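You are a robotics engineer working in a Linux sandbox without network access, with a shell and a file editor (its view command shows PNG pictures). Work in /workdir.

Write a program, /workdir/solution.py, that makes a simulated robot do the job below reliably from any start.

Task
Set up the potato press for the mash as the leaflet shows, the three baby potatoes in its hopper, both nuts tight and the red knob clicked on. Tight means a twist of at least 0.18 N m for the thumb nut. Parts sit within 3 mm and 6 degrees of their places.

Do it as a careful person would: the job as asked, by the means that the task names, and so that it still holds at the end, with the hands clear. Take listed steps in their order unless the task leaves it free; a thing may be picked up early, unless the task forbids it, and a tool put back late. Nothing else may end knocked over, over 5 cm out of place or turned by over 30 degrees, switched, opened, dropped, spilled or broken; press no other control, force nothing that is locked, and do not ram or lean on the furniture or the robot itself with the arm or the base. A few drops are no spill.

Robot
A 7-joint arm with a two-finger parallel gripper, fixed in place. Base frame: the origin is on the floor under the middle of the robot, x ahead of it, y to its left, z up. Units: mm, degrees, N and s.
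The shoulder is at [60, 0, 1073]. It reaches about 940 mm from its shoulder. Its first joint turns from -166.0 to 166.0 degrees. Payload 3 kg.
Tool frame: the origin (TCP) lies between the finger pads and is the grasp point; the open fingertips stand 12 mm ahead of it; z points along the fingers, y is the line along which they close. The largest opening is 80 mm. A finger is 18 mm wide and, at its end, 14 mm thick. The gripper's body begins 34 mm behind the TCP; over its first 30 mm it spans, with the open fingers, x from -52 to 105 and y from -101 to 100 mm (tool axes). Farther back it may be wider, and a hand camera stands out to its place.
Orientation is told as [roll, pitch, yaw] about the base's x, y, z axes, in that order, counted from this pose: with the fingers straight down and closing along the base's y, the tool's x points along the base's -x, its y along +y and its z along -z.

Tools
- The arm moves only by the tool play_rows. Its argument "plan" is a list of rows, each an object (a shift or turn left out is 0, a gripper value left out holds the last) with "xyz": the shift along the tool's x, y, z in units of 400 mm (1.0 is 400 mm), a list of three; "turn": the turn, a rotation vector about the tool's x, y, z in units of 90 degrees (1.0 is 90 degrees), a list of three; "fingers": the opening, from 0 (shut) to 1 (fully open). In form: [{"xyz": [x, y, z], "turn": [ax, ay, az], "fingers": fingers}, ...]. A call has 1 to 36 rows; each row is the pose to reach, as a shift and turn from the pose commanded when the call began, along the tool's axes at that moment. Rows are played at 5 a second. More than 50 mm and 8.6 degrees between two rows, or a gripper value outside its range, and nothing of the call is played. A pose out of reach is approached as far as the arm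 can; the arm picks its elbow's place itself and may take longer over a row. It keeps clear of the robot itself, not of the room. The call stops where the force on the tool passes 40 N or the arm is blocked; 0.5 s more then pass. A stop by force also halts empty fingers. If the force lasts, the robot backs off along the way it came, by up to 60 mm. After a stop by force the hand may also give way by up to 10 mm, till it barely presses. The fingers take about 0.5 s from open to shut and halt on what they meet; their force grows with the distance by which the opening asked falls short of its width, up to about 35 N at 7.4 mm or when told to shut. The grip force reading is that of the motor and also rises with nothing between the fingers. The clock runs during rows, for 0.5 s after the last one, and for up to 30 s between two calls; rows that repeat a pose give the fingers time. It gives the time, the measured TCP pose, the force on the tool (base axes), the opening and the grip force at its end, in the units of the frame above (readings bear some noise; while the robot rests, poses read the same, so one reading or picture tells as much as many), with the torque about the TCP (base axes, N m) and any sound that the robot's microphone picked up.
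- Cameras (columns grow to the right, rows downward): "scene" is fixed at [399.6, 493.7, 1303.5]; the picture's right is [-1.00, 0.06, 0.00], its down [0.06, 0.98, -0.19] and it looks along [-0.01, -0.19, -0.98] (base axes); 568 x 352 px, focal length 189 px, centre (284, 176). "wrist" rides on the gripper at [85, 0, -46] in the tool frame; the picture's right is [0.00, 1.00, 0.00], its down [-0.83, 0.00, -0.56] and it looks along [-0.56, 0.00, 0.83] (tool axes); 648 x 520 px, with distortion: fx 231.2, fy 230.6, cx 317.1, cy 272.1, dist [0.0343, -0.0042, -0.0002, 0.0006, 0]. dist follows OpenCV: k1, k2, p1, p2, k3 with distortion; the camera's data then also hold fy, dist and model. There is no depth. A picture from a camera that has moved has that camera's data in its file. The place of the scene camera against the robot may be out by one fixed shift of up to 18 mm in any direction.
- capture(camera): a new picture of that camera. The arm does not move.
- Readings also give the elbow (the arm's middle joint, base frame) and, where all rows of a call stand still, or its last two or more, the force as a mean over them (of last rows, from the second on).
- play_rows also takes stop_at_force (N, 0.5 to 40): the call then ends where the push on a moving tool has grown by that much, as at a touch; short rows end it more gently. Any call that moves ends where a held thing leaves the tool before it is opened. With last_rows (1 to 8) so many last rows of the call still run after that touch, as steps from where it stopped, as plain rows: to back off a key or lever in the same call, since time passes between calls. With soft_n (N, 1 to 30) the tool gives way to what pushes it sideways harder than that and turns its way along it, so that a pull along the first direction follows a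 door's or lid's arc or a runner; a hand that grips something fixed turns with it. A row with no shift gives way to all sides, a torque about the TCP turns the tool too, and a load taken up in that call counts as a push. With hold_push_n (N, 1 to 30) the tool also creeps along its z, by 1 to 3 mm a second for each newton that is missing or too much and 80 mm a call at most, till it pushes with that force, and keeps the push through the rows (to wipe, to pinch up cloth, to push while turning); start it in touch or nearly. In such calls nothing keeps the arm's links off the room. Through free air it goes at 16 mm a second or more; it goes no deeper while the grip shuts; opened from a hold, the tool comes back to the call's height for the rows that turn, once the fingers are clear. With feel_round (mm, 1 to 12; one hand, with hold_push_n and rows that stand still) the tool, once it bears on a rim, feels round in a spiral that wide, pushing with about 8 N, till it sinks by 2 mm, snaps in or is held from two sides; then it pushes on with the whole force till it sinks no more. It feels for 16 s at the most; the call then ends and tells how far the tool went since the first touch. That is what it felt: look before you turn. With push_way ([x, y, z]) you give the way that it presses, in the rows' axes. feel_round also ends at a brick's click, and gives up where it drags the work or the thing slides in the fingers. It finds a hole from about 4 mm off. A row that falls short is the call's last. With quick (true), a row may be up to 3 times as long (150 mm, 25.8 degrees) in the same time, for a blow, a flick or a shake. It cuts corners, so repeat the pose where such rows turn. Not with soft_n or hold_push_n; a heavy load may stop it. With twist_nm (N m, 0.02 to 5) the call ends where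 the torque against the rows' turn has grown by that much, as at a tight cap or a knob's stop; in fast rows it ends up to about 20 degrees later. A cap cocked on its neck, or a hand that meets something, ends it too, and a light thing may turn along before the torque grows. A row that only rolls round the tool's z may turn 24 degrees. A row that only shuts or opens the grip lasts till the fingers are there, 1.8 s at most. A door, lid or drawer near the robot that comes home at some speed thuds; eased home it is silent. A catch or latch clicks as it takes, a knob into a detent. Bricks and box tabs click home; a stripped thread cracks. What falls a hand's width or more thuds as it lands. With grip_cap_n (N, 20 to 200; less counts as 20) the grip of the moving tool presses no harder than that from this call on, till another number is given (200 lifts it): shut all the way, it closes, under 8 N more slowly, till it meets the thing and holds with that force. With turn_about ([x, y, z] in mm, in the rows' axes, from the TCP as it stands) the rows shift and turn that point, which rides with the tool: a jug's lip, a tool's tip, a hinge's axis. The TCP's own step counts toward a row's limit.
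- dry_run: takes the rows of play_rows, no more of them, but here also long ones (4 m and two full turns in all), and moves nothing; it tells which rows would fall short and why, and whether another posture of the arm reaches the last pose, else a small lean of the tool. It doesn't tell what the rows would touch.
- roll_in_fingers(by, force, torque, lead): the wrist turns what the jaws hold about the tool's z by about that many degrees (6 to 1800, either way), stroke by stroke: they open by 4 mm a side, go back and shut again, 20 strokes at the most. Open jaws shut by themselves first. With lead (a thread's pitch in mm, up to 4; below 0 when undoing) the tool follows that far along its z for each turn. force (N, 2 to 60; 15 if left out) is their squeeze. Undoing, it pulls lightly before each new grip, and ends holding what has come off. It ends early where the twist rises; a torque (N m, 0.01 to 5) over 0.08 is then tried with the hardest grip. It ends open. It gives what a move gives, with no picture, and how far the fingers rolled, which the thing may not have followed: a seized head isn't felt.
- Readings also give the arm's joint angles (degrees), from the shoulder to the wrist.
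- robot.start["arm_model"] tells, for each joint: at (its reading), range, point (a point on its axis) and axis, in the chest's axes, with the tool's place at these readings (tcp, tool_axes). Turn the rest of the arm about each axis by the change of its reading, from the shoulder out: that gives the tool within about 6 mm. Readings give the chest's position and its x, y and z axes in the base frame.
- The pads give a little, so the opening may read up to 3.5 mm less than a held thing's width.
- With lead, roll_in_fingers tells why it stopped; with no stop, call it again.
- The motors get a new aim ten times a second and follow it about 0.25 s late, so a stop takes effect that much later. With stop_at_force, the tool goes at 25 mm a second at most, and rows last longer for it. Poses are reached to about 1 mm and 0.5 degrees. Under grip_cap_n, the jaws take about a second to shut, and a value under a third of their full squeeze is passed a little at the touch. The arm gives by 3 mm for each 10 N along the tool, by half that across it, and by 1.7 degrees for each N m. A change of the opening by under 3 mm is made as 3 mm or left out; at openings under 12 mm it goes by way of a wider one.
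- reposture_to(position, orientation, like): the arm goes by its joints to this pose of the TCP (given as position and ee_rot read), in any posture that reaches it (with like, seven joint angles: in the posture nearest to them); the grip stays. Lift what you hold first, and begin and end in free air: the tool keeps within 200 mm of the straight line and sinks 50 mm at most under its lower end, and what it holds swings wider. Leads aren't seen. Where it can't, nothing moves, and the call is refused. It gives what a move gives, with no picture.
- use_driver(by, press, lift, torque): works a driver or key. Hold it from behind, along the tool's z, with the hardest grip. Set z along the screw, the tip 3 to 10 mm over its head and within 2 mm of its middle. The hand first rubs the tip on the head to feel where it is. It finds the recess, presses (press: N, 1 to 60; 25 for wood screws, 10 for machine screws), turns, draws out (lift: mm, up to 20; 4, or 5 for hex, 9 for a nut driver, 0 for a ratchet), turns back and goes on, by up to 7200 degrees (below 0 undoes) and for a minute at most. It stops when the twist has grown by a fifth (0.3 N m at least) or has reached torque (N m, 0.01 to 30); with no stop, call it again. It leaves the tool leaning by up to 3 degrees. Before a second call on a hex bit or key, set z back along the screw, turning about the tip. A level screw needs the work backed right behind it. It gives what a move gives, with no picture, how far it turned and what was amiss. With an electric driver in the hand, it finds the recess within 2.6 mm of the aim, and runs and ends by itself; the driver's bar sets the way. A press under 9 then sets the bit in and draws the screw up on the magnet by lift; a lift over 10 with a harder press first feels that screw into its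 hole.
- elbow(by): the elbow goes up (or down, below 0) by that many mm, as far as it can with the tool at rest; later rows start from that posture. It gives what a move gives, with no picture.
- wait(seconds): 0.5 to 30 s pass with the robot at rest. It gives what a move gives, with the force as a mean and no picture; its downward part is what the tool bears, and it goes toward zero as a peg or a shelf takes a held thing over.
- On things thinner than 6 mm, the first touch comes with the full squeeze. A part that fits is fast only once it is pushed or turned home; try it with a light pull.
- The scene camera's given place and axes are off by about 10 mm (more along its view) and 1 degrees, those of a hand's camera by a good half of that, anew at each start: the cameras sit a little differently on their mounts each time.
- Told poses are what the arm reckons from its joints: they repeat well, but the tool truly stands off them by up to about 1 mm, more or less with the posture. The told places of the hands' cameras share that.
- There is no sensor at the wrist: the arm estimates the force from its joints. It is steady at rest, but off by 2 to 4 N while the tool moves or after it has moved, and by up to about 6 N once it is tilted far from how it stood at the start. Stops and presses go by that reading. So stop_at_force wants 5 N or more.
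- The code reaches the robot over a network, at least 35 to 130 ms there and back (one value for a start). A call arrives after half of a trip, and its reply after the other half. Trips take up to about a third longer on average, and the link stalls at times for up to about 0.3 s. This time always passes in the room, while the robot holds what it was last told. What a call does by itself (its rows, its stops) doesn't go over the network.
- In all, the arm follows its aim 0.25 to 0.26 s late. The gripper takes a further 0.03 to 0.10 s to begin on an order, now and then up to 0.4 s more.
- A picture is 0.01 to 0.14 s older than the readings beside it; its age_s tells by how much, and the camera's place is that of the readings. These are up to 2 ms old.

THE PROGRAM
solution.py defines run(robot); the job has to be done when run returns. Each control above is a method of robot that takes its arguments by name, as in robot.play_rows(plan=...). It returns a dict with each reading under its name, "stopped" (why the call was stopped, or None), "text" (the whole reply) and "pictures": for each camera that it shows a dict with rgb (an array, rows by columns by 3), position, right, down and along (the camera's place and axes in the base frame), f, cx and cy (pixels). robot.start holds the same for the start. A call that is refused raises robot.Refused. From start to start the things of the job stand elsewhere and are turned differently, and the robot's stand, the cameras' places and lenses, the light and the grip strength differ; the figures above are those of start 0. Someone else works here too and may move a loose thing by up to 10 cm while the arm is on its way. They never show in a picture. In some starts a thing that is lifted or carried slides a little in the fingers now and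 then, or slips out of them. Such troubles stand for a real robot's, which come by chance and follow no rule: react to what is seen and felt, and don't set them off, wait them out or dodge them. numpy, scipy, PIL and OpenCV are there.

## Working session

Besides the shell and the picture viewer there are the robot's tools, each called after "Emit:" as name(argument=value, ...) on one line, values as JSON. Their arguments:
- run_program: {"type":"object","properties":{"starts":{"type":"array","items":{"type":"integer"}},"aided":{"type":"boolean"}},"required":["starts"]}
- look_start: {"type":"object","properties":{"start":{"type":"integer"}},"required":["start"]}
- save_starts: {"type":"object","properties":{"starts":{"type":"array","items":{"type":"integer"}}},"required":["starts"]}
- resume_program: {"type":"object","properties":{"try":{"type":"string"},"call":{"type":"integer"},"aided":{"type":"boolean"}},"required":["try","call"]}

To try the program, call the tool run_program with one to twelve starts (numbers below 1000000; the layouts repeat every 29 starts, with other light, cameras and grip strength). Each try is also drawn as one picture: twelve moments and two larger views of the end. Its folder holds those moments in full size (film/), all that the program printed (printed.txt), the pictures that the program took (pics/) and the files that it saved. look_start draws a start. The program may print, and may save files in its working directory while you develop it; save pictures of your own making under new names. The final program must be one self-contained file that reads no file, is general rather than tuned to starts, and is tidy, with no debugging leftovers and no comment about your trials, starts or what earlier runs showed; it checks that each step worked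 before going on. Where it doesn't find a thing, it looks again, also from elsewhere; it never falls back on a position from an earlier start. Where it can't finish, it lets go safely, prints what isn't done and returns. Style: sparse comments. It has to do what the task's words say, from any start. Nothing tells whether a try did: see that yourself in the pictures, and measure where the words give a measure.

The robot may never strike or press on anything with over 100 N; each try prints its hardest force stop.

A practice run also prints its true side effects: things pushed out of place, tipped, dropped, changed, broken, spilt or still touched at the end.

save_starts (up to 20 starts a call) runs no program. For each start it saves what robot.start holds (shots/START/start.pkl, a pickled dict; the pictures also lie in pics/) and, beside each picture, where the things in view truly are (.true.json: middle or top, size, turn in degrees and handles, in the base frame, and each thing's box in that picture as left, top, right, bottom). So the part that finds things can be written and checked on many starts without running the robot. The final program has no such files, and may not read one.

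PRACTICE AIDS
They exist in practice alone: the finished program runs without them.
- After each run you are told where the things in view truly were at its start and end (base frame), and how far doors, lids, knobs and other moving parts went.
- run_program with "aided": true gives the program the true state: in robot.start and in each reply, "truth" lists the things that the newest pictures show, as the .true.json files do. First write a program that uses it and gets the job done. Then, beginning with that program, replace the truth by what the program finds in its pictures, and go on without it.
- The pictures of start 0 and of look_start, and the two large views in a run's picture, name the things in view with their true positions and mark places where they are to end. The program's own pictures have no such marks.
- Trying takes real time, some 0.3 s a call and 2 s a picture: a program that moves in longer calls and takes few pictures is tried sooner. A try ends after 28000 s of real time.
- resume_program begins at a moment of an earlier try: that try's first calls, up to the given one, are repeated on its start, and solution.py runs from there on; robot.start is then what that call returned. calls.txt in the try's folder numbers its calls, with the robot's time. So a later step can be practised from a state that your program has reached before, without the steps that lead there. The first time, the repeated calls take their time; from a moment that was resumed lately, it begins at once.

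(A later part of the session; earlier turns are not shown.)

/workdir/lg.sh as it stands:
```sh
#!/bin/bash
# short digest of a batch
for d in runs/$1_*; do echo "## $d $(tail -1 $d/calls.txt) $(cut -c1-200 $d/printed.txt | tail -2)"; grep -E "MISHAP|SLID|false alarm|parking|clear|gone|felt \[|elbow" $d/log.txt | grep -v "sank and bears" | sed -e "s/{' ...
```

Emit:
run_program(starts=[58,60,61,63,64,73,79,83], aided=true)

```text
start 58: the program ran to its end; ended at 647 s after 398 calls; force stops 0; side effects: none; picture: runs/028_start58/film.png
truly, at the start (base frame, mm): catch bowl middle [366.0, 713.0, 815.0], turned -45.0 degrees; black spacer middle [593.0, 253.0, 820.0], turned -45.0 degrees; black spacer middle [574.0, 219.0, 820.0], turned -150.0 degrees; hopper cradle middle [769.0, 324.0, 797.0], turned -45.0 degrees; steel hopper middle [476.0, 610.0, 829.0], turned -45.0 degrees; ricing disc middle [217.0, 674.0, 804.0], turned 2.0 degrees; boiled baby potato middle [307.0, 527.0, 806.0], turned -47.0 degrees; boiled baby potato middle [392.0, 534.0, 806.0], turned 23.0 degrees; boiled baby potato middle [388.0, 471.0, 806.0], turned 92.0 degrees; plunger middle [833.0, 175.0, 838.0], turned -45.0 degrees; cross bar middle [687.0, 255.0, 798.0], turned -45.0 degrees; guide bush middle [706.0, 439.0, 801.0], turned -69.0 degrees; thumb nut middle [718.0, 127.0, 799.0], turned -45.0 degrees; thumb nut middle [817.0, 45.0, 787.0], turned -96.0 degrees; palm knob middle [902.0, 244.0, 805.0], turned -45.0 degrees
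truly, at the end (base frame, mm): catch bowl middle [565.0, 423.0, 829.0], turned -69.0 degrees; black spacer middle [510.0, 477.0, 834.0], turned -126.0 degrees; hopper cradle middle [564.0, 423.0, 867.0], turned -45.0 degrees; steel hopper middle [565.0, 423.0, 901.0], turned -51.0 degrees; ricing disc middle [423.0, 649.0, 804.0], turned -47.0 degrees; boiled baby potato middle [307.0, 527.0, 806.0], turned -47.0 degrees; boiled baby potato middle [392.0, 534.0, 806.0], turned 23.0 degrees; boiled baby potato middle [388.0, 471.0, 806.0], turned 92.0 degrees; plunger middle [833.0, 175.0, 838.0], turned -45.0 degrees; cross bar middle [687.0, 255.0, 798.0], turned -45.0 degrees; guide bush middle [297.0, 608.0, 801.0], turned -24.0 degrees; thumb nut middle [718.0, 127.0, 799.0], turned -45.0 degrees; thumb nut middle [817.0, 45.0, 787.0], turned -96.0 degrees
Stopped, as the disc could not be fitted. Not done: disc, potato, potato, potato, plunger, bar, bush, nut, nut, knob

start 60: the program ran to its end; ended at 740 s after 410 calls; force stops 0; side effects: none; picture: runs/028_start60/film.png
truly, at the start (base frame, mm): catch bowl middle [798.0, 503.0, 815.0], turned 93.0 degrees; black spacer middle [613.0, -62.0, 820.0], turned -22.0 degrees; black spacer middle [608.0, -3.0, 820.0], turned 35.0 degrees; hopper cradle middle [823.0, -115.0, 797.0], turned -90.0 degrees; steel hopper middle [818.0, 295.0, 829.0], turned -90.0 degrees; ricing disc middle [643.0, 517.0, 804.0], turned 35.0 degrees; boiled baby potato middle [640.0, 355.0, 806.0], turned -92.0 degrees; boiled baby potato middle [705.0, 301.0, 806.0], turned -22.0 degrees; boiled baby potato middle [657.0, 259.0, 806.0], turned 47.0 degrees; plunger middle [763.0, -265.0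, 838.0], turned -90.0 degrees; cross bar middle [716.0, -105.0, 798.0], turned -90.0 degrees; guide bush middle [648.0, -155.0, 801.0], turned -90.0 degrees; thumb nut middle [648.0, -218.0, 799.0], turned -90.0 degrees; thumb nut middle [624.0, -329.0, 792.0], turned 107.0 degrees; palm knob middle [776.0, -377.0, 793.0], turned -12.0 degrees
truly, at the end (base frame, mm): catch bowl middle [749.0, 90.0, 832.0], turned 39.0 degrees; black spacer middle [649.0, -52.0, 820.0], turned -25.0 degrees; black spacer middle [729.0, 369.0, 820.0], turned 32.0 degrees; hopper cradle middle [823.0, -115.0, 797.0], turned -90.0 degrees; steel hopper middle [818.0, 295.0, 829.0], turned -90.0 degrees; ricing disc middle [643.0, 517.0, 804.0], turned 35.0 degrees; boiled baby potato middle [640.0, 355.0, 806.0], turned -92.0 degrees; boiled baby potato middle [705.0, 300.0, 806.0], turned -22.0 degrees; boiled baby potato middle [657.0, 259.0, 806.0], turned 47.0 degrees; plunger middle [763.0, -265.0, 838.0], turned -90.0 degrees; cross bar middle [716.0, -105.0, 798.0], turned -90.0 degrees; guide bush middle [648.0, -155.0, 801.0], turned -90.0 degrees; thumb nut middle [648.0, -218.0, 799.0], turned -90.0 degrees; thumb nut middle [624.0, -330.0, 792.0], turned 108.0 degrees; palm knob middle [776.0, -377.0, 793.0], turned -12.0 degrees; press leaflet middle [1046.0, 355.0, 913.0], turned -85.0 degrees
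Stopped, as the spacer could not be fitted. Not done: spacer, spacer, cradle, hopper, disc, potato, potato, potato, plunger, bar, bush, nut, nut, knob

start 61: the program ran to its end; ended at 394 s after 158 calls; force stops 0; side effects: none; picture: runs/028_start61/film.png
truly, at the start (base frame, mm): catch bowl middle [203.0, 820.0, 812.0], turned -53.0 degrees; black spacer middle [590.0, 458.0, 820.0], turned 29.0 degrees; black spacer middle [418.0, 299.0, 820.0], turned 176.0 degrees; hopper cradle middle [663.0, 359.0, 797.0], turned -45.0 degrees; steel hopper middle [370.0, 646.0, 829.0], turned -45.0 degrees; ricing disc middle [102.0, 705.0, 803.0], turned -141.0 degrees; boiled baby potato middle [201.0, 562.0, 806.0], turned -47.0 degrees; boiled baby potato middle [286.0, 569.0, 806.0], turned 23.0 degrees; boiled baby potato middle [282.0, 506.0, 806.0], turned 92.0 degrees; plunger middle [727.0, 211.0, 838.0], turned -45.0 degrees; cross bar middle [581.0, 291.0, 798.0], turned -45.0 degrees; guide bush middle [475.0, 283.0, 801.0], turned -116.0 degrees; thumb nut middle [759.0, 124.0, 787.0], turned -151.0 degrees; thumb nut middle [723.0, 69.0, 787.0], turned 127.0 degrees; palm knob middle [795.0, 279.0, 805.0], turned -45.0 degrees; press stand middle [458.0, 458.0, 881.0], turned -45.0 degrees
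truly, at the end (base frame, mm): catch bowl middle [459.0, 458.0, 829.0], turned -97.0 degrees; black spacer middle [404.0, 512.0, 834.0], turned 52.0 degrees; black spacer middle [512.0, 404.0, 834.0], turned -176.0 degrees; hopper cradle middle [663.0, 359.0, 797.0], turned -45.0 degrees; steel hopper middle [370.0, 646.0, 829.0], turned -45.0 degrees; ricing disc middle [102.0, 705.0, 803.0], turned -141.0 degrees; boiled baby potato middle [201.0, 562.0, 806.0], turned -47.0 degrees; boiled baby potato middle [286.0, 569.0, 806.0], turned 23.0 degrees; boiled baby potato middle [282.0, 506.0, 806.0], turned 92.0 degrees; plunger middle [727.0, 211.0, 838.0], turned -45.0 degrees; cross bar middle [581.0, 291.0, 798.0], turned -45.0 degrees; guide bush middle [475.0, 283.0, 801.0], turned -116.0 degrees; thumb nut middle [759.0, 124.0, 787.0], turned -151.0 degrees; thumb nut middle [723.0, 69.0, 787.0], turned 127.0 degrees; palm knob middle [795.0, 279.0, 805.0], turned -45.0 degrees; press leaflet middle [484.0, 856.0, 913.0], turned -42.0 degrees
Stopped, as the spacer could not be fitted. Not done: spacer, cradle, hopper, disc, potato, potato, potato, plunger, bar, bush, nut, nut, knob

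start 63: the program ran to its end; ended at 317 s after 163 calls; force stops 0; side effects: none; picture: runs/028_start63/film.png
truly, at the start (base frame, mm): catch bowl middle [144.0, 827.0, 815.0], turned 36.0 degrees; black spacer middle [309.0, 367.0, 820.0], turned 66.0 degrees; black spacer middle [346.0, 334.0, 820.0], turned 4.0 degrees; hopper cradle middle [557.0, 395.0, 797.0], turned -45.0 degrees; steel hopper middle [264.0, 681.0, 829.0], turned -45.0 degrees; ricing disc middle [16.0, 693.0, 804.0], turned 35.0 degrees; boiled baby potato middle [95.0, 598.0, 806.0], turned -47.0 degrees; boiled baby potato middle [180.0, 605.0, 806.0], turned 23.0 degrees; boiled baby potato middle [176.0, 542.0, 806.0], turned 92.0 degrees; plunger middle [621.0, 246.0, 838.0], turned -45.0 degrees; cross bar middle [474.0, 326.0, 798.0], turned -45.0 degrees; guide bush middle [462.0, 243.0, 801.0], turned -45.0 degrees; thumb nut middle [555.0, 86.0, 790.0], turned -152.0 degrees; thumb nut middle [673.0, 141.0, 787.0], turned -163.0 degrees; palm knob middle [689.0, 315.0, 805.0], turned -45.0 degrees; press stand middle [352.0, 494.0, 881.0], turned -45.0 degrees
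truly, at the end (base frame, mm): catch bowl middle [351.0, 495.0, 829.0], turned 30.0 degrees; black spacer middle [406.0, 440.0, 834.0], turned 61.0 degrees; black spacer middle [299.0, 547.0, 834.0], turned 30.0 degrees; hopper cradle middle [502.0, 368.0, 804.0], turned -51.0 degrees; steel hopper middle [264.0, 681.0, 829.0], turned -45.0 degrees; ricing disc middle [16.0, 693.0, 804.0], turned 35.0 degrees; boiled baby potato middle [95.0, 598.0, 806.0], turned -47.0 degrees; boiled baby potato middle [180.0, 605.0, 806.0], turned 23.0 degrees; boiled baby potato middle [176.0, 542.0, 806.0], turned 92.0 degrees; plunger middle [621.0, 246.0, 838.0], turned -45.0 degrees; cross bar middle [474.0, 327.0, 798.0], turned -45.0 degrees; guide bush middle [462.0, 243.0, 801.0], turned -45.0 degrees; thumb nut middle [555.0, 86.0, 790.0], turned -152.0 degrees; thumb nut middle [673.0, 141.0, 787.0], turned -163.0 degrees; palm knob middle [689.0, 315.0, 805.0], turned -45.0 degrees; press leaflet middle [402.0, 874.0, 913.0], turned -47.0 degrees
Stopped, as the cradle could not be fitted. Not done: cradle, hopper, disc, potato, potato, potato, plunger, bar, bush, nut, nut, knob

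start 64: the program ran to its end; ended at 585 s after 336 calls; force stops 0; side effects: none; picture: runs/028_start64/film.png
truly, at the start (base frame, mm): catch bowl middle [225.0, 713.0, 815.0], turned -45.0 degrees; black spacer middle [400.0, 311.0, 820.0], turned 87.0 degrees; black spacer middle [703.0, 75.0, 808.0], turned -151.0 degrees; hopper cradle middle [628.0, 324.0, 797.0], turned -45.0 degrees; steel hopper middle [334.0, 610.0, 829.0], turned -45.0 degrees; ricing disc middle [71.0, 655.0, 804.0], turned 91.0 degrees; boiled baby potato middle [166.0, 527.0, 806.0], turned -47.0 degrees; boiled baby potato middle [250.0, 534.0, 806.0], turned 23.0 degrees; boiled baby potato middle [246.0, 471.0, 806.0], turned 92.0 degrees; plunger middle [692.0, 175.0, 838.0], turned -45.0 degrees; cross bar middle [545.0, 255.0, 798.0], turned -45.0 degrees; guide bush middle [646.0, 23.0, 790.0], turned -155.0 degrees; thumb nut middle [577.0, 127.0, 799.0], turned -45.0 degrees; thumb nut middle [619.0, 85.0, 799.0], turned -45.0 degrees; palm knob middle [771.0, 121.0, 793.0], turned 130.0 degrees; press stand middle [423.0, 423.0, 881.0], turned -45.0 degrees
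truly, at the end (base frame, mm): catch bowl middle [423.0, 424.0, 829.0], turned -71.0 degrees; black spacer middle [370.0, 477.0, 834.0], turned 102.0 degrees; hopper cradle middle [423.0, 423.0, 867.0], turned 135.0 degrees; steel hopper middle [424.0, 423.0, 901.0], turned -41.0 degrees; ricing disc middle [282.0, 650.0, 804.0], turned 72.0 degrees; boiled baby potato middle [166.0, 527.0, 806.0], turned -47.0 degrees; boiled baby potato middle [250.0, 534.0, 806.0], turned 23.0 degrees; boiled baby potato middle [246.0, 471.0, 806.0], turned 92.0 degrees; plunger middle [692.0, 175.0, 838.0], turned -45.0 degrees; cross bar middle [545.0, 255.0, 798.0], turned -45.0 degrees; guide bush middle [646.0, 23.0, 790.0], turned -155.0 degrees; thumb nut middle [577.0, 127.0, 799.0], turned -45.0 degrees; thumb nut middle [619.0, 85.0, 799.0], turned -45.0 degrees; palm knob middle [771.0, 121.0, 793.0], turned 130.0 degrees
Stopped, as the disc could not be fitted. Not done: disc, potato, potato, potato, plunger, bar, bush, nut, nut, knob

start 73: the program ran to its end; ended at 500 s after 286 calls; force stops 0; side effects: none; picture: runs/028_start73/film.png
truly, at the start (base frame, mm): catch bowl middle [169.0, 773.0, 814.0], turned -34.0 degrees; black spacer middle [451.0, 253.0, 820.0], turned -45.0 degrees; black spacer middle [689.0, 47.0, 808.0], turned -3.0 degrees; hopper cradle middle [628.0, 324.0, 797.0], turned -45.0 degrees; steel hopper middle [334.0, 610.0, 829.0], turned -45.0 degrees; ricing disc middle [64.0, 652.0, 804.0], turned -152.0 degrees; boiled baby potato middle [166.0, 527.0, 806.0], turned -47.0 degrees; boiled baby potato middle [250.0, 534.0, 806.0], turned 23.0 degrees; boiled baby potato middle [246.0, 471.0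, 806.0], turned 92.0 degrees; plunger middle [692.0, 175.0, 838.0], turned -45.0 degrees; cross bar middle [545.0, 255.0, 798.0], turned -45.0 degrees; guide bush middle [641.0, 8.0, 790.0], turned -94.0 degrees; thumb nut middle [390.0, 264.0, 799.0], turned -61.0 degrees; thumb nut middle [789.0, 154.0, 787.0], turned 67.0 degrees; palm knob middle [760.0, 244.0, 805.0], turned -45.0 degrees; press stand middle [423.0, 423.0, 881.0], turned -45.0 degrees
truly, at the end (base frame, mm): catch bowl middle [422.0, 423.0, 829.0], turned -99.0 degrees; black spacer middle [369.0, 477.0, 834.0], turned -21.0 degrees; hopper cradle middle [423.0, 423.0, 867.0], turned -45.0 degrees; steel hopper middle [423.0, 423.0, 901.0], turned -39.0 degrees; ricing disc middle [282.0, 649.0, 804.0], turned -168.0 degrees; boiled baby potato middle [166.0, 527.0, 806.0], turned -47.0 degrees; boiled baby potato middle [250.0, 534.0, 806.0], turned 23.0 degrees; boiled baby potato middle [246.0, 471.0, 806.0], turned 92.0 degrees; plunger middle [692.0, 175.0, 838.0], turned -45.0 degrees; cross bar middle [545.0, 255.0, 798.0], turned -45.0 degrees; guide bush middle [641.0, 8.0, 790.0], turned -94.0 degrees; thumb nut middle [390.0, 264.0, 799.0], turned -61.0 degrees; thumb nut middle [789.0, 154.0, 787.0], turned 67.0 degrees; palm knob middle [760.0, 244.0, 805.0], turned -45.0 degrees; press leaflet middle [470.0, 785.0, 913.0], turned -44.0 degrees
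Stopped, as the disc could not be fitted. Not done: disc, potato, potato, potato, plunger, bar, bush, nut, nut, knob

start 79: the program ran to its end; ended at 624 s after 380 calls; force stops 0; side effects: none; picture: runs/028_start79/film.png
truly, at the start (base frame, mm): catch bowl middle [328.0, 740.0, 815.0], turned 142.0 degrees; black spacer middle [523.0, 313.0, 820.0], turned -1.0 degrees; black spacer middle [631.0, 246.0, 820.0], turned 157.0 degrees; hopper cradle middle [769.0, 324.0, 797.0], turned -45.0 degrees; steel hopper middle [476.0, 610.0, 829.0], turned -45.0 degrees; ricing disc middle [227.0, 634.0, 804.0], turned 7.0 degrees; boiled baby potato middle [307.0, 527.0, 806.0], turned -47.0 degrees; boiled baby potato middle [392.0, 534.0, 806.0], turned 23.0 degrees; boiled baby potato middle [388.0, 471.0, 806.0], turned 92.0 degrees; plunger middle [828.0, 28.0, 826.0], turned 52.0 degrees; cross bar middle [686.0, 256.0, 798.0], turned -45.0 degrees; guide bush middle [674.0, 172.0, 801.0], turned -45.0 degrees; thumb nut middle [584.0, 225.0, 799.0], turned 107.0 degrees; thumb nut middle [761.0, 85.0, 799.0], turned -45.0 degrees; palm knob middle [938.0, 128.0, 793.0], turned 131.0 degrees; press stand middle [564.0, 423.0, 881.0], turned -45.0 degrees
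truly, at the end (base frame, mm): catch bowl middle [565.0, 423.0, 829.0], turned 104.0 degrees; black spacer middle [618.0, 369.0, 834.0], turned -9.0 degrees; black spacer middle [511.0, 476.0, 834.0], turned 171.0 degrees; hopper cradle middle [564.0, 423.0, 867.0], turned -45.0 degrees; steel hopper middle [564.0, 423.0, 901.0], turned -49.0 degrees; ricing disc middle [438.0, 635.0, 804.0], turned -3.0 degrees; boiled baby potato middle [307.0, 527.0, 806.0], turned -47.0 degrees; boiled baby potato middle [392.0, 534.0, 806.0], turned 22.0 degrees; boiled baby potato middle [388.0, 471.0, 806.0], turned 92.0 degrees; plunger middle [828.0, 28.0, 826.0], turned 52.0 degrees; cross bar middle [686.0, 256.0, 798.0], turned -45.0 degrees; guide bush middle [674.0, 172.0, 801.0], turned -45.0 degrees; thumb nut middle [584.0, 225.0, 799.0], turned 107.0 degrees; thumb nut middle [761.0, 85.0, 799.0], turned -45.0 degrees; palm knob middle [938.0, 128.0, 793.0], turned 131.0 degrees; press leaflet middle [614.0, 781.0, 913.0], turned -48.0 degrees
Stopped, as the disc could not be fitted. Not done: disc, potato, potato, potato, plunger, bar, bush, nut, nut, knob

start 83: the program ran to its end; ended at 589 s after 358 calls; force stops 0; side effects: none; picture: runs/028_start83/film.png
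truly, at the start (base frame, mm): catch bowl middle [296.0, 713.0, 815.0], turned -45.0 degrees; black spacer middle [853.0, 231.0, 820.0], turned 21.0 degrees; black spacer middle [465.0, 299.0, 820.0], turned -84.0 degrees; hopper cradle middle [699.0, 324.0, 797.0], turned -45.0 degrees; steel hopper middle [405.0, 610.0, 829.0], turned -45.0 degrees; ricing disc middle [166.0, 624.0, 804.0], turned -139.0 degrees; boiled baby potato middle [237.0, 527.0, 806.0], turned -47.0 degrees; boiled baby potato middle [321.0, 534.0, 806.0], turned 23.0 degrees; boiled baby potato middle [317.0, 471.0, 806.0], turned 92.0 degrees; plunger middle [762.0, 175.0, 838.0], turned -45.0 degrees; cross bar middle [616.0, 255.0, 798.0], turned -45.0 degrees; guide bush middle [800.0, 103.0, 790.0], turned -122.0 degrees; thumb nut middle [630.0, 435.0, 799.0], turned -131.0 degrees; thumb nut middle [690.0, 85.0, 799.0], turned -45.0 degrees; palm knob middle [750.0, 57.0, 799.0], turned 31.0 degrees
truly, at the end (base frame, mm): catch bowl middle [494.0, 425.0, 829.0], turned -59.0 degrees; black spacer middle [440.0, 477.0, 834.0], turned 67.0 degrees; black spacer middle [548.0, 369.0, 834.0], turned -79.0 degrees; hopper cradle middle [494.0, 424.0, 867.0], turned -45.0 degrees; steel hopper middle [494.0, 423.0, 901.0], turned -25.0 degrees; ricing disc middle [312.0, 663.0, 804.0], turned -152.0 degrees; boiled baby potato middle [237.0, 527.0, 806.0], turned -47.0 degrees; boiled baby potato middle [321.0, 534.0, 806.0], turned 23.0 degrees; boiled baby potato middle [317.0, 471.0, 806.0], turned 92.0 degrees; plunger middle [762.0, 175.0, 838.0], turned -45.0 degrees; cross bar middle [616.0, 255.0, 798.0], turned -45.0 degrees; guide bush middle [800.0, 103.0, 790.0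], turned -122.0 degrees; thumb nut middle [565.0, 211.0, 799.0], turned -147.0 degrees; thumb nut middle [690.0, 85.0, 799.0], turned -45.0 degrees; palm knob middle [750.0, 57.0, 799.0], turned 31.0 degrees; press leaflet middle [535.0, 817.0, 913.0], turned -52.0 degrees
Stopped, as the disc could not be fitted. Not done: disc, potato, potato, potato, plunger, bar, bush, nut, nut, knob
```

```bash
cd /workdir && ./lg.sh 028
```

```text
## runs/028_start58 398 647.0 s play_rows Stopped, as the disc could not be fitted. Not done: disc, potato, potato, potato, plunger, bar, bush, nut, nut, knob
[2] elbow [10.2, 38.2, -0.4, 62.0, 0.5, 79.9, -35.0]
[5] elbow [55.2, 12.5, 2.0, 101.3, -0.3, 66.3, 12.2]
[12] ===== clear bush None
[14] parking bush [-320. -60. 0.]
[26] elbow [33.7, 23.7, -0.1, 92.7, -0.6, 64.0, -41.1]
[36] elbow [35.2, 13.5, 3.8, 107.9, -0.5, 58.4, -107.2]
[43] elbow [77.5, 33.4, 3.3, 74.1, -11.5, 80.4, -57.0]
[45] in hand 0 26 SLID [ 8.6 -0.2 0.2] [ 0.1 -1. 0. ] 5.9 38.9 [45] ERR [-7.5 0.6 0.6] t1
[45] elbow [39.7, 20.2, -0.6, 101.9, 4.8, 54.1, -48.4]
[46] in hand 8 67 SLID [-8.7 0.1 -0.1] [0.1 1. 0. ] 5.9 39.1 [46] ERR [0.4 0.1 0.4] t0
[47] in hand 1 26 SLID [ 8.9 -0.7 1.5] [0.3 1.5 0. ] 5.9 38.8 [47] ERR [-8.3 1.1 -1. ] t1
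[48] in hand 9 64 SLID [-8.9 0.6 -1.5] [-0.4 -1.4 0.1] 5.9 38.5 [48] ERR [0.1 0.7 0.6] t2
[49] in hand 0 25 SLID [ 8.9 0. -0. ] [-0.2 -0.1 0. ] 5.9 38.9 [49] ERR [-8.4 0.8 0.8] t1
[50] in hand 6 66 SLID [-9. -0.2 0.2] [ 0.2 0.1 -0. ] 5.9 38.8 [50] ERR [1.1 0.3 0.9] t1
[51] in hand 1 23 SLID [ 9.2 -0.2 1.5] [-0.1 0.8 0. ] 5.9 39.1 [51] ERR [-8.4 0.8 -0.7] t1
[51] MISHAP the disc does not go in {None, op: 5.9, 'grip_force': 39.1}
[51] parking disc [-320. 60. 0.]
[52] in hand 8 64 SLID [-9. 0.6 -1.5] [-0. -0.9 0.1] 5.9 38.8 [52] ERR [0.5 0.3 0.1] t1
[54] elbow [10.1, 38.5, -0.5, 61.4, 0.6, 80.1, -35.6]
[57] elbow [55.0, 12.1, 2.1, 101.9, -0.8, 65.8, 12.6]
[60] elbow [65.0, 45.2, 0.3, 55.8, -0.2, 78.9, -49.4]
[62] in hand 1 18 SLID [ 6.6 -0.4 3.2] [ 0.1 3.3 -0. ] 5.9 38.9 [62] ERR [-6.1 0.4 -3.4] t0
[63] in hand 7 70 SLID [-7. 0.3 -2.9] [-0.3 -3.4 0.1] 5.9 39.4 [63] ERR [0.6 0.3 0.1] t3
[64] in hand 0 20 SLID [ 8.3 0.1 -0.3] [-0.1 2.4 -0. ] 5.9 39.3 [64] ERR [-6.9 -0.2 0.7] t0
[65] in hand 4 65 SLID [-8. -0.3 -0.1] [ 0.2 -2.3 -0. ] 5.9 38.3 [65] ERR [ 0.3 0.4 -0.1] t3
[66] in hand 1 18 SLID [ 8.4 -0.2 0.1] [ 0.3 -1.2 -0. ] 5.9 39.1 [66] ERR [-7.3 0.4 0.1] t0
[66] elbow [39.7, 22.8, 0.4, 97.2, -0.1, 60.4, -44.6]
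[67] in hand 8 69 SLID [-8.4 0.1 -0.2] [-0.5 1.3 -0. ] 5.9 38.9 [67] ERR [0.6 0.4 0.6] t1
[68] in hand 0 21 SLID [9. 0.8 0.3] [-0.9 -0.8 0. ] 5.9 38.9 [68] ERR [-8.5 -0.6 0.1] t0
[68] MISHAP the disc does not go in {None, op: 5.9, 'grip_force': 38.9}
[68] parking disc [-300. 60. 0.]
[69] in hand 9 54 SLID [-8.8 -0.4 -0.1] [0.9 0.7 0. ] 5.9 39.0 [69] ERR [ 0.2 0.3 -0. ] t1
[70] elbow [61.3, 43.7, 4.5, 53.0, -3.1, 83.4, -49.8]
[71] elbow [9.9, 38.2, -0.2, 61.8, 0.2, 80.0, -35.3]
[74] elbow [54.6, 12.3, 2.5, 101.7, -0.5, 65.9, 12.3]
[77] elbow [62.7, 43.5, 1.7, 58.5, -1.5, 78.3, -40.5]
[79] in hand 1 21 SLID [8.7 0.1 0.2] [ 0. 1.4 -0. ] 5.6 39.6 [79] ERR [-8.1 -0.1 0.2] t0
[80] in hand 7 67 SLID [-8.3 -0.2 -0.5] [-0.1 -1.5 -0. ] 5.6 38.4 [80] ERR [0.1 0.1 0.7] t2
[81] in hand 1 22 SLID [ 8. -0.1 0.3] [0.2 0.4 0. ] 5.6 39.1 [81] ERR [-7.4 -0.1 0.1] t0
[82] in hand 5 71 SLID [-8.1 -0. -0.1] [-0.2 -0.5 -0. ] 5.6 38.5 [82] ERR [0.6 0.6 0.7] t1
[83] in hand 0 20 SLID [8.5 0.1 0.7] [-0.1 1.7 -0. ] 5.6 39.1 [83] ERR [-8.1 -0.2 -0.1] t0
[84] in hand 9 68 SLID [-8.9 -0.1 -0.9] [ 0.1 -1.7 -0. ] 5.6 39.1 [84] ERR [0.6 0.3 0.3] t2
[85] in hand 1 21 SLID [ 9. 0.2 -1.6] [-0.4 -1.9 0. ] 5.6 39.5 [85] ERR [-8.6 -0. 2.6] t0
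[85] MISHAP the disc does not go in {None, op: 5.6, 'grip_force': 39.5}
[85] parking disc [-260. 60. 0.]
[86] in hand 17 59 SLID [-8.6 -0. 1.5] [0.4 2. 0. ] 5.6 38.9 [86] ERR [0.7 0.1 0.3] t2
[88] elbow [9.9, 38.6, 0.0, 61.3, -0.1, 80.3, -35.2]
[91] elbow [56.8, 12.0, 0.0, 102.1, 0.0, 65.8, 11.8]
[94] elbow [59.6, 39.2, 1.7, 66.3, -0.8, 74.2, -43.7]
[96] in hand 0 22 SLID [ 9.6 -0.3 -0.4] [ 0.2 -1.4 0. ] 5.9 39.1 [96] ERR [-8.6 0.9 0.8] t0
[97] in hand 11 69 SLID [-9.5 0.1 0.3] [-0.2 1.7 0. ] 5.9 39.6 [97] ERR [0.1 0.7 1. ] t1
[98] in hand 0 22 SLID [8.9 0.2 0.9] [-0.3 -1.2 0. ] 5.9 39.0 [98] ERR [-8.2 0. 0.1] t1
[99] in hand 5 71 SLID [-9.1 -0.1 -0.8] [ 0.3 1.1 -0. ] 5.9 39.2 [99] ERR [0.7 0.8 0.9] t1
[100] in hand 0 24 SLID [8. 0.4 0.7] [-0.2 1.4 -0. ] 5.9 38.8 [100] ERR [-6.9 0.3 -0.4] t0
[101] in hand 6 66 SLID [-8. -0.3 -0.7] [ 0.3 -1.4 -0. ] 5.9 39.2 [101] ERR [ 0.7 -0.4 0.5] t2
[102] in hand 0 23 SLID [ 8.9 -0.1 -1.8] [-0. -3.1 -0. ] 5.9 38.9 [102] ERR [-8.2 0.5 2.8] t0
[102] MISHAP the disc does not go in {None, op: 5.9, 'grip_force': 38.9}
[102] parking disc [-260. 60. 0.]
[103] in hand 15 58 SLID [-8.6 0.1 1.9] [-0. 3. 0.] 5.9 39.1 [103] ERR [0.5 0.1 0.4] t3
[105] elbow [10.1, 37.6, -0.5, 63.0, 0.3, 79.2, -35.1]
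[108] elbow [57.2, 12.1, -0.5, 101.8, 0.5, 66.0, 11.6]
## runs/028_start60 410 739.7 s play_rows Stopped, as the spacer could not be fitted. Not done: spacer, spacer, cradle, hopper, disc, potato, potato, potato, plunger, bar, bush, nut, nut, knob
[2] elbow [-23.5, 28.3, -0.1, 78.1, -0.5, 73.3, -23.5]
[5] elbow [23.1, 27.4, -0.2, 79.3, 0.0, 73.2, 22.9]
[13] MISHAP the fingers missed the bowl {None, op: 0.0, 'grip_force': 30.5}
[14] elbow [-23.5, 26.4, -0.4, 80.3, -0.2, 73.1, -23.7]
[17] elbow [21.5, 26.1, 2.3, 81.2, -1.2, 72.4, 23.8]
[18] gone bowl
[20] elbow [31.3, 33.3, 0.8, 75.7, -3.1, 61.6, -76.6]
[22] felt [-4.3 3.3 -4.7] 
[24] felt [-1.7 2.6 -4.3] 
[26] felt [-3.2 2.2 -4. ] 
[27] in hand 25 37 SLID [-2.2 -1. -1.1] [1.9 1.9 5.8] 5.1 39.2 [27] ERR [-0.7 -1. 0.2] t1
[27] MISHAP the bowl does not go in {None, op: 5.1, 'grip_force': 39.2}
[27] parking bowl [-320. 20. 0.]
[28] in hand 11 49 SLID [1.9 1.1 1.2] [-2. -2.3 1. ] 4.6 38.8 [28] ERR [-1.4 -0.8 0.4] t3
[30] elbow [-23.6, 26.9, -0.1, 80.0, -0.3, 73.0, -23.6]
[33] elbow [23.3, 26.2, -0.1, 81.1, 0.4, 72.6, 22.9]
[36] elbow [30.7, 35.0, 0.6, 73.0, -2.4, 62.5, -78.3]
[37] in hand 38 62 SLID [ 1.1 -0.2 1.4] [-0.1 0.4 6.6] 4.2 38.5 [37] ERR [-0.2 -1.1 -0.1] t0
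[42] elbow [1.1, 25.5, 0.0, 84.6, -0.1, 69.8, -48.9]
[45] MISHAP the spacer does not go in {"stopped in row 3: the force on the tool changed by as much as was asked; the commanded pose now lies
[45] parking spacer [ 140. -100. -0.]
[48] elbow [-21.9, 26.9, -2.5, 80.1, 1.1, 72.8, -24.8]
[51] elbow [23.3, 25.8, -0.1, 81.8, -0.1, 71.9, 23.1]
[58] MISHAP the spacer does not go in {"stopped in row 4: the force on the tool changed by as much as was asked; the commanded pose now lies
[58] parking spacer [-280. -20. 0.]
[61] elbow [-23.6, 26.6, -0.5, 80.5, 0.2, 72.9, -24.0]
[64] elbow [22.9, 26.3, 0.4, 80.9, -0.1, 72.8, 23.4]
[71] MISHAP the spacer does not go in {"stopped in row 3: the force on the tool changed by as much as was asked; the commanded pose now lies
[71] parking spacer [ 140. -100. -0.]
[74] elbow [-23.5, 27.2, -0.4, 79.6, 0.2, 73.3, -24.1]
[77] elbow [23.4, 26.5, -0.1, 80.6, 0.0, 72.8, 23.2]
[84] MISHAP the spacer does not go in {"stopped in row 3: the force on the tool changed by as much as was asked; the commanded pose now lies
[84] parking spacer [ 140. -100. -0.]
[87] elbow [-23.4, 27.0, -0.4, 79.9, 0.0, 73.2, -23.6]
[90] elbow [22.8, 26.2, 0.5, 81.1, -0.1, 72.5, 23.3]
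## runs/028_start61 158 394.0 s play_rows Stopped, as the spacer could not be fitted. Not done: spacer, cradle, hopper, disc, potato, potato, potato, plunger, bar, bush, nut, nut, knob
[2] elbow [14.1, 17.4, -0.1, 94.3, 0.2, 68.5, -31.4]
[5] elbow [65.6, 8.2, 1.5, 107.0, -0.4, 65.1, 21.9]
[19] elbow [39.3, -13.2, 0.5, 134.7, 0.1, 58.4, -40.3]
[29] MISHAP the spacer does not sit {None, op: 79.9, 'grip_force': 0.0}
[34] gone spacer
[34] MISHAP the spacer is not to be seen {None, op: 79.9, 'grip_force': 0.0}
[34] elbow [80.0, 26.0, 2.1, 74.2, -1.0, 80.0, 37.1]
[35] elbow [14.5, 16.8, -0.1, 95.2, 0.0, 67.8, -30.6]
[38] elbow [65.9, 8.9, 1.5, 106.1, -0.3, 65.1, 22.6]
[39] MISHAP the spacer is not to be seen {None, op: 79.9, 'grip_force': 0.0}
[40] elbow [14.7, 16.9, -0.2, 95.0, 0.1, 68.1, -30.4]
[43] elbow [65.6, 8.7, 1.8, 106.4, -0.2, 64.8, 22.4]
[44] MISHAP the spacer is not to be seen {None, op: 79.9, 'grip_force': 0.1}
[45] elbow [14.3, 16.7, 0.5, 95.5, -0.6, 67.6, -30.1]
[48] elbow [60.9, 8.9, 6.6, 106.2, -0.8, 65.2, 22.6]
## runs/028_start63 163 317.4 s play_rows Stopped, as the cradle could not be fitted. Not done: cradle, hopper, disc, potato, potato, potato, plunger, bar, bush, nut, nut, knob
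[15] in hand 30 46 SLID [-0.7 -0.2 2.1] [0.3 2.2 5. ] 4.9 34.7 [15] ERR [-0.6 -0.8 0.5] t2
[19] elbow [56.4, -17.1, -0.5, 138.6, -0.3, 58.8, -43.9]
[29] MISHAP stopped in row 5: the held thing left the tool {'stopped in row 5: the held thing left the tool', 'moment': [0.08, -0.09, -0.02]
[33] elbow [71.0, 9.2, 7.3, 105.8, -1.3, 65.2, 33.5]
[34] gone cradle
[35] MISHAP the cradle has moved {None, op: 30.1, 'grip_force': 0.1}
[40] elbow [89.0, 32.4, 1.8, 71.4, -0.9, 76.2, 45.9]
[42] MISHAP the cradle is not held as planned {None, op: 13.8, 'grip_force': 34.9}
[47] gone cradle
[47] elbow [89.1, 32.8, 1.7, 70.9, -0.8, 76.4, 45.9]
[48] MISHAP the cradle has moved {None, op: 29.7, 'grip_force': 0.2}
## runs/028_start64 336 584.9 s play_rows Stopped, as the disc could not be fitted. Not done: disc, potato, potato, potato, plunger, bar, bush, nut, nut, knob
[1] elbow [46.9, -17.6, 0.9, 132.0, 0.5, 65.6, -0.6]
[2] elbow [12.0, 10.9, 0.1, 103.4, 0.2, 65.7, -33.9]
[13] MISHAP the fingers missed the bowl {None, op: 0.0, 'grip_force': 20.7}
[13] elbow [78.4, 17.1, 2.9, 97.7, -4.9, 54.4, -46.8]
[14] elbow [12.1, 9.1, 0.0, 105.8, 0.0, 65.3, -32.9]
[18] gone bowl
[18] elbow [82.3, 18.5, 2.2, 92.6, -0.4, 69.2, 39.4]
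[25] elbow [6.5, 17.6, 0.2, 96.2, -0.3, 66.3, -43.4]
[30] elbow [41.4, -14.4, 1.2, 136.0, 0.0, 58.3, -47.6]
[35] MISHAP stopped in row 5: the held thing left the tool {'stopped in row 5: the held thing left the tool', 'moment': [-0.11, -0.03, -0.04
[40] elbow [82.3, 18.2, 2.3, 93.1, -0.9, 68.8, 39.7]
[42] elbow [26.7, 12.8, 0.3, 108.4, -0.2, 58.8, 51.5]
[45] elbow [49.2, 15.0, 1.6, 112.4, -0.7, 53.1, -104.5]
[52] elbow [86.7, 20.2, 2.8, 96.1, -0.9, 63.6, -40.4]
[54] in hand 0 9 SLID [ 8.9 -0.1 -0.3] [ 0.3 -1.2 -0. ] 6.0 26.0 [54] MISHAP the disc is askew in the fingers {None, op: 6.0, 'grip_force': 
[54] parking disc [-260. 60. -0.]
[57] elbow [12.4, 8.8, -0.3, 106.2, -0.3, 65.0, -32.6]
[61] elbow [82.1, 18.6, 2.5, 92.5, -0.9, 69.3, 39.8]
[65] in hand 0 9 SLID [ 8.6 0.1 -1.4] [ 0.1 -2.4 -0. ] 6.0 26.4 [65] MISHAP the disc is askew in the fingers {None, op: 6.0, 'grip_force': 2
[65] parking disc [-240. 60. 0.]
[68] elbow [12.4, 9.3, -0.2, 105.6, -0.1, 65.3, -33.2]
[72] elbow [82.4, 18.4, 2.1, 92.7, -0.7, 69.2, 39.6]
[76] in hand 0 8 SLID [8.6 0.1 0.2] [ 0. -2.2 -0. ] 6.0 25.8 [76] MISHAP the disc is askew in the fingers {None, op: 6.0, 'grip_force': 25.8
[76] parking disc [-260. 60. -0.]
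[77] in hand 31 55 SLID [-0.5 -0.1 2.7] [0. 0.3 0. ] 6.0 25.9 [77] ERR [ 0.5 -1.1 0.5] t0
[79] elbow [16.2, 9.2, -4.3, 105.6, 0.6, 65.3, -33.4]
[83] elbow [82.9, 18.5, 1.6, 92.8, -0.5, 69.1, 39.3]
[87] in hand 0 9 SLID [8.7 0.6 0.1] [-0.4 -2.4 0. ] 6.0 25.9 [87] MISHAP the disc is askew in the fingers {None, op: 6.0, 'grip_force': 25.9
[87] parking disc [-260. 60. -0.]
[90] elbow [16.6, 9.5, -4.8, 105.4, 0.7, 65.2, -33.4]
## runs/028_start73 286 500.4 s play_rows Stopped, as the disc could not be fitted. Not done: disc, potato, potato, potato, plunger, bar, bush, nut, nut, knob
[2] elbow [11.5, 8.8, 0.6, 106.4, -0.4, 64.8, -32.8]
[14] elbow [81.1, 37.3, 2.4, 66.0, -4.8, 79.3, -96.8]
[19] elbow [4.0, 14.6, 0.3, 100.8, -0.1, 64.3, -45.7]
[24] elbow [32.4, -13.4, 0.5, 135.3, 0.2, 58.1, -47.3]
[34] elbow [60.7, 25.3, 2.0, 82.4, -0.8, 72.4, -27.3]
[39] elbow [87.3, 19.4, 2.9, 97.4, -1.2, 62.9, -39.6]
[40] in hand 48 61 SLID [1.6 0. 0. ] [ 0.1 -0.3 -0. ] 5.8 40.0 [40] ERR [-1. -0.8 -0.3] t0
[41] in hand 0 9 SLID [ 8.2 -0.3 -1.6] [ 0.3 -2.2 -0. ] 5.8 39.9 [41] MISHAP the disc is askew in the fingers {None, op: 5.8, 'grip_force': 
[41] parking disc [-240. 60. -0.]
[44] elbow [12.4, 9.1, -0.2, 105.7, -0.3, 65.0, -32.7]
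[48] elbow [82.1, 18.3, 2.4, 93.0, -1.1, 68.8, 39.8]
[52] in hand 0 11 SLID [ 8.5 -0.6 -0.7] [ 0.4 -2.7 -0. ] 6.0 40.0 [52] MISHAP the disc is askew in the fingers {None, op: 6.0, 'grip_force':
[52] parking disc [-260. 60. -0.]
[55] elbow [10.8, 8.9, 1.4, 106.2, -0.4, 65.0, -32.5]
[59] elbow [81.9, 18.1, 2.5, 93.4, -0.4, 68.6, 39.5]
[63] in hand 0 10 SLID [ 8.1 -0.2 -0.7] [ 0.2 -2.7 -0. ] 5.8 39.9 [63] MISHAP the disc is askew in the fingers {None, op: 5.8, 'grip_force':
[63] parking disc [-240. 60. -0.]
[66] elbow [12.4, 8.8, -0.3, 106.1, -0.1, 65.0, -33.1]
[70] elbow [82.7, 18.3, 1.9, 93.2, -0.9, 68.8, 39.8]
[74] in hand 0 11 SLID [ 8.7 0.4 -2.1] [-0.4 -2. -0. ] 5.8 40.1 [74] MISHAP the disc is askew in the fingers {None, op: 5.8, 'grip_force': 4
[74] parking disc [-260. 60. -0.]
[77] elbow [16.0, 9.4, -4.2, 105.7, 1.0, 65.1, -33.6]
## runs/028_start79 380 624.3 s play_rows Stopped, as the disc could not be fitted. Not done: disc, potato, potato, potato, plunger, bar, bush, nut, nut, knob
[5] elbow [56.8, 12.9, -0.1, 100.9, -0.1, 66.4, 13.1]
[14] elbow [68.0, 28.0, 4.1, 84.4, -4.4, 58.0, -76.7]
[15] in hand 47 60 SLID [-0.5 -0.1 0.5] [-0.3 -0.5 -3.2] 5.0 34.0 [15] ERR [-1.2 -0.2 -0.2] t0
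[22] elbow [33.5, 23.8, -0.3, 92.3, 0.5, 64.8, -41.9]
[29] elbow [22.0, 37.9, 0.9, 69.9, -0.5, 72.0, -121.7]
[39] elbow [73.5, 20.4, 2.1, 95.9, -0.9, 64.0, -44.3]
[41] in hand 1 20 SLID [ 8.3 0.8 -0.7] [-0.3 -2.1 0. ] 5.8 33.7 [41] ERR [-8.3 -0.1 1.2] t1
[41] elbow [40.1, 21.9, -0.4, 98.5, 1.2, 59.0, -46.0]
[42] in hand 18 74 SLID [-8.3 -0.6 1.2] [ 0.4 2.2 -0.1] 5.8 34.6 [42] ERR [-0.3 0.2 -0.4] t1
[43] in hand 0 19 SLID [8.7 0.3 1.3] [-0.1 -0.6 -0. ] 5.8 33.8 [43] ERR [-9.1 0.1 -2.1] t1
[44] in hand 8 67 SLID [-8.8 -0.5 -1.8] [-0. 0.8 -0.1] 5.8 34.1 [44] ERR [0.3 0.6 0.2] t0
[45] in hand 0 19 SLID [ 8.8 0.4 -1.4] [-0.1 -1.6 -0. ] 5.8 33.8 [45] ERR [-9.2 0.2 2.1] t1
[46] in hand 17 72 SLID [-9.2 -0.4 1.6] [ 0.2 1.6 -0. ] 5.8 34.3 [46] ERR [-0.3 0.6 -0. ] t1
[47] in hand 1 18 SLID [8.7 0.3 1.8] [-0.1 -0.1 0. ] 5.8 34.3 [47] ERR [-8. -0. -2.4] t1
[47] MISHAP the disc does not go in {None, op: 5.8, 'grip_force': 34.3}
[47] parking disc [-240. 0. -0.]
[48] in hand 8 49 SLID [-8.5 -0.3 -1.7] [-0. 0. -0.] 5.8 34.0 [48] ERR [ 0.6 0.3 -0.1] t1
[49] elbow [58.6, 23.3, 2.2, 85.7, -0.2, 70.6, -44.4]
[50] elbow [9.7, 38.7, 0.0, 61.0, 0.2, 80.5, -35.4]
[53] elbow [55.6, 11.9, 1.5, 102.2, -0.4, 65.8, 12.1]
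[56] elbow [59.2, 25.0, 1.7, 89.0, -0.7, 66.0, -43.9]
[58] in hand 1 20 SLID [8.6 0.7 0.4] [-0.6 -1.1 0. ] 5.8 34.2 [58] ERR [-9.1 -0.4 -0.1] t0
[59] in hand 7 71 SLID [-9.2 -0.6 0. ] [ 0.6 1.4 -0.1] 5.8 33.5 [59] ERR [-0.1 0.2 0.1] t1
[60] in hand 0 21 SLID [ 8.5 -0. 0.6] [-0.1 -2. -0. ] 5.8 33.9 [60] ERR [-8.3 0.4 -0.2] t0
[61] in hand 8 75 SLID [-8.3 -0.1 -0.6] [0.1 1.9 0. ] 5.8 33.7 [61] ERR [-0.3 -0. -0.3] t1
[62] in hand 1 18 SLID [9.1 0. 1.7] [-0.2 0.6 0. ] 5.8 34.1 [62] ERR [-8.9 0.3 -1.2] t0
[63] in hand 8 63 SLID [-9.1 -0.1 -1.9] [ 0.1 -0.6 -0. ] 5.8 33.6 [63] ERR [-0.2 0.7 0.1] t1
[64] in hand 0 20 SLID [ 8.8 0. -2.1] [ 0.1 -2.1 -0. ] 5.8 33.8 [64] ERR [-8.3 0.5 2.6] t1
[64] MISHAP the disc does not go in {None, op: 5.8, 'grip_force': 33.8}
[64] parking disc [-240. 60. 0.]
[65] in hand 13 56 SLID [-8.6 0.1 2.1] [-0.1 2. 0. ] 5.8 34.0 [65] ERR [-0.2 -0.1 -0.2] t2
[67] elbow [9.9, 38.1, -0.5, 62.1, 0.3, 80.1, -35.1]
[70] elbow [54.5, 12.0, 2.5, 102.0, -0.4, 66.1, 12.3]
[73] elbow [57.4, 37.6, 2.6, 68.6, -1.7, 73.7, -44.9]
[75] in hand 1 17 SLID [ 8.7 0.1 -0. ] [-0. -0.9 0. ] 5.8 33.6 [75] ERR [-9.2 0.5 0. ] t0
[76] in hand 7 70 SLID [-8.8 0. -0.3] [0.1 0.9 0. ] 5.8 34.1 [76] ERR [-0.3 0.8 0.6] t1
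[77] in hand 0 19 SLID [ 8.8 0.4 -0.4] [0. 0. 0.] 5.8 34.0 [77] ERR [-8.8 -0.4 0.4] t1
[78] in hand 9 71 SLID [-8.7 -0.5 0.6] [ 0.1 -0. -0.1] 5.8 34.2 [78] ERR [0.2 0.3 0.6] t0
[79] in hand 1 17 SLID [9.2 0.3 0.6] [-0.3 -0.5 0. ] 5.8 34.2 [79] ERR [-8.9 0.3 0.1] t1
[80] in hand 8 68 SLID [-9.1 -0.5 -0.4] [ 0.2 0.5 -0.1] 5.8 34.9 [80] ERR [-0.7 0.1 0.4] t0
[81] in hand 1 20 SLID [ 8.7 0.2 -2.5] [-0.1 -2.2 0. ] 5.8 34.0 [81] ERR [-9.3 0.4 2.2] t1
[81] MISHAP the disc does not go in {None, op: 5.8, 'grip_force': 34.0}
[81] parking disc [-240. 60. 0.]
[82] in hand 12 53 SLID [-9. 0.1 2.4] [0. 2.1 0. ] 5.8 34.5 [82] ERR [0.2 0.5 0.3] t2
[84] elbow [10.0, 38.4, -0.3, 61.7, 0.1, 79.7, -35.3]
[87] elbow [54.4, 12.0, 2.7, 102.1, -0.7, 65.8, 12.3]
[90] elbow [58.0, 37.8, 1.9, 68.3, -1.1, 73.9, -45.3]
[92] in hand 1 20 SLID [ 8.3 0.2 -1.7] [ 0.1 -3. -0. ] 5.8 33.6 [92] ERR [-8.5 0.6 2.5] t0
[93] in hand 21 71 SLID [-8. -0.3 1.6] [ 0.1 3.1 -0. ] 5.8 33.9 [93] ERR [-0.5 0.5 0.3] t3
[94] in hand 1 19 SLID [ 8.5 -0.1 1.9] [ 0.1 -1.4 0. ] 5.8 33.9 [94] ERR [-9.2 0.3 -1.3] t0
[95] in hand 5 76 SLID [-9.1 0.1 -1.6] [-0.1 1.4 0. ] 5.8 33.8 [95] ERR [0.2 0.2 0.7] t1
[96] in hand 0 19 SLID [ 8.8 -0.2 -0.1] [ 0.1 -0.4 0. ] 5.8 34.1 [96] ERR [-8.8 0.1 0.4] t1
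[97] in hand 7 69 SLID [-8.6 -0. 0.1] [0. 0.4 0. ] 5.8 33.7 [97] ERR [-0.1 0.2 0. ] t0
[98] in hand 1 19 SLID [ 8.8 0.2 -0.3] [-0.1 -1.3 0. ] 5.8 34.3 [98] ERR [-9. 0.1 0.4] t0
[98] MISHAP the disc does not go in {None, op: 5.8, 'grip_force': 34.3}
[98] parking disc [-240. 60. 0.]
[99] in hand 4 53 SLID [-8.8 0.1 0.3] [-0.1 1.1 0. ] 5.8 33.8 [99] ERR [-0.4 -0.3 0.3] t1
[101] elbow [9.7, 38.6, -0.1, 61.3, 0.3, 80.5, -35.4]
[104] elbow [54.8, 12.0, 2.2, 102.0, -0.4, 66.1, 12.3]
## runs/028_start83 358 588.9 s play_rows Stopped, as the disc could not be fitted. Not done: disc, potato, potato, potato, plunger, bar, bush, nut, nut, knob
[1] elbow [43.3, -10.8, -0.5, 125.3, 0.0, 65.5, 0.2]
[2] elbow [10.1, 21.8, 0.5, 88.0, -0.2, 69.6, -33.7]
[5] elbow [54.4, 6.2, 8.1, 109.9, -0.7, 63.6, 18.2]
[12] ===== clear nut 1.8
[14] parking nut [ 200. -100. -0.]
[14] elbow [37.9, 42.5, 0.7, 66.4, -4.2, 80.4, -20.8]
[18] elbow [75.1, 22.6, -1.0, 92.7, -5.0, 55.9, -63.1]
[26] elbow [37.3, 13.3, -0.1, 108.1, -0.6, 58.6, -47.0]
[28] elbow [16.5, 44.7, 0.2, 59.6, -2.6, 56.0, 7.5]
[31] elbow [51.2, 5.7, 0.1, 125.9, 2.8, 28.2, -5.8]
[38] MISHAP stopped in row 6: the held thing left the tool {'stopped in row 6: the held thing left the tool', op: 0.0, 'grip_force': 24.5, '
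[39] elbow [10.4, 22.2, 0.5, 87.2, -0.5, 70.7, -34.1]
[43] gone hopper
[43] elbow [76.4, 20.5, 1.8, 89.9, -0.4, 69.6, 33.3]
[50] elbow [76.3, 16.3, 4.5, 102.1, -1.7, 61.5, -48.3]
[52] in hand 0 14 SLID [ 8.7 0.4 -1.7] [-0.2 -3.4 0. ] 5.9 30.5 [52] ERR [-8.5 -0.3 1.6] t1
[52] elbow [45.1, 13.4, -0.9, 111.2, 0.6, 55.1, -40.6]
[53] in hand 20 69 SLID [-8.4 -0. 1.9] [0.4 3.8 0. ] 5.9 31.1 [53] ERR [ 0.4 0.1 -0. ] t3
[54] in hand 0 11 SLID [8.6 0.7 1.3] [-0.6 -3.8 0. ] 5.9 30.5 [54] MISHAP the disc is askew in the fingers {None, op: 5.9, 'grip_force': 30.
[54] parking disc [-300. 20. 0.]
[56] elbow [69.7, 25.6, 0.1, 82.3, 0.4, 71.7, -45.1]
[57] elbow [10.6, 21.6, 0.1, 88.4, -0.1, 70.0, -34.1]
[60] elbow [53.6, 6.1, 9.3, 110.0, -1.0, 64.0, 18.6]
[61] elbow [76.3, 20.4, 2.0, 90.0, -0.6, 69.6, 33.8]
[65] in hand 1 10 SLID [ 8.9 0.6 -1.1] [-0.5 -1.8 -0. ] 5.9 30.4 [65] MISHAP the disc is askew in the fingers {None, op: 5.9, 'grip_force': 
[65] parking disc [-300. 20. 0.]
[68] elbow [10.2, 21.7, 0.5, 88.2, 0.1, 69.9, -34.2]
[71] elbow [59.4, 6.0, 3.4, 110.1, -0.3, 63.7, 18.0]
[74] elbow [69.2, 27.1, 1.0, 85.7, -0.3, 67.1, -44.7]
[76] in hand 0 12 SLID [ 8.9 0.4 -0.7] [-0.4 -1. -0. ] 5.9 31.1 [76] ERR [-8.8 0.9 0.4] t0
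[77] in hand 13 72 SLID [-9.1 0.3 0.7] [0.4 1.4 0.1] 5.9 31.0 [77] ERR [ 0.3 -0.1 0.5] t1
[78] in hand 0 14 SLID [ 8.7 0.4 -0.2] [-0.2 -1.6 -0. ] 5.9 31.0 [78] ERR [-7.3 -0.2 0.1] t1
[79] in hand 9 71 SLID [-8.5 -0.6 0.2] [ 0.2 1.7 -0.1] 5.9 30.2 [79] ERR [0.8 0.5 0.4] t1
[80] in hand 0 16 SLID [ 8.7 0.5 -1.7] [-0.1 -3.1 -0. ] 5.9 30.4 [80] ERR [-7.8 0.1 2.1] t1
[81] in hand 21 71 SLID [-8.6 -0.5 1.6] [ 0.2 3.1 -0.1] 5.9 30.5 [81] ERR [ 1.2 0.2 -0.1] t3
[82] in hand 0 14 SLID [9.1 0.1 1.9] [ 0.1 -0.7 -0. ] 5.9 30.7 [82] ERR [-8.8 -0.2 -1.3] t1
[82] MISHAP the disc does not go in {None, op: 5.9, 'grip_force': 30.7}
[82] parking disc [-300. 40. 0.]
[83] in hand 4 48 SLID [-9.2 -0.1 -1.4] [-0.4 0.5 -0. ] 5.9 30.8 [83] ERR [ 0.7 0.3 -0.1] t0
[85] elbow [10.3, 21.6, 0.5, 88.1, -0.2, 70.2, -34.1]
[88] elbow [55.4, 6.2, 7.4, 109.7, -0.5, 64.6, 18.1]
[91] MISHAP stopped in row 5: the held thing left the tool {'stopped in row 5: the held thing left the tool', 'moment': [0.2, 0.09, -0.12], 
[91] elbow [66.0, 30.1, 4.3, 75.4, -1.8, 74.7, -44.5]
[92] elbow [10.6, 22.2, 0.2, 87.4, -0.2, 70.7, -34.0]
[95] elbow [59.5, 6.2, 3.2, 109.9, -0.2, 63.9, 18.1]
```

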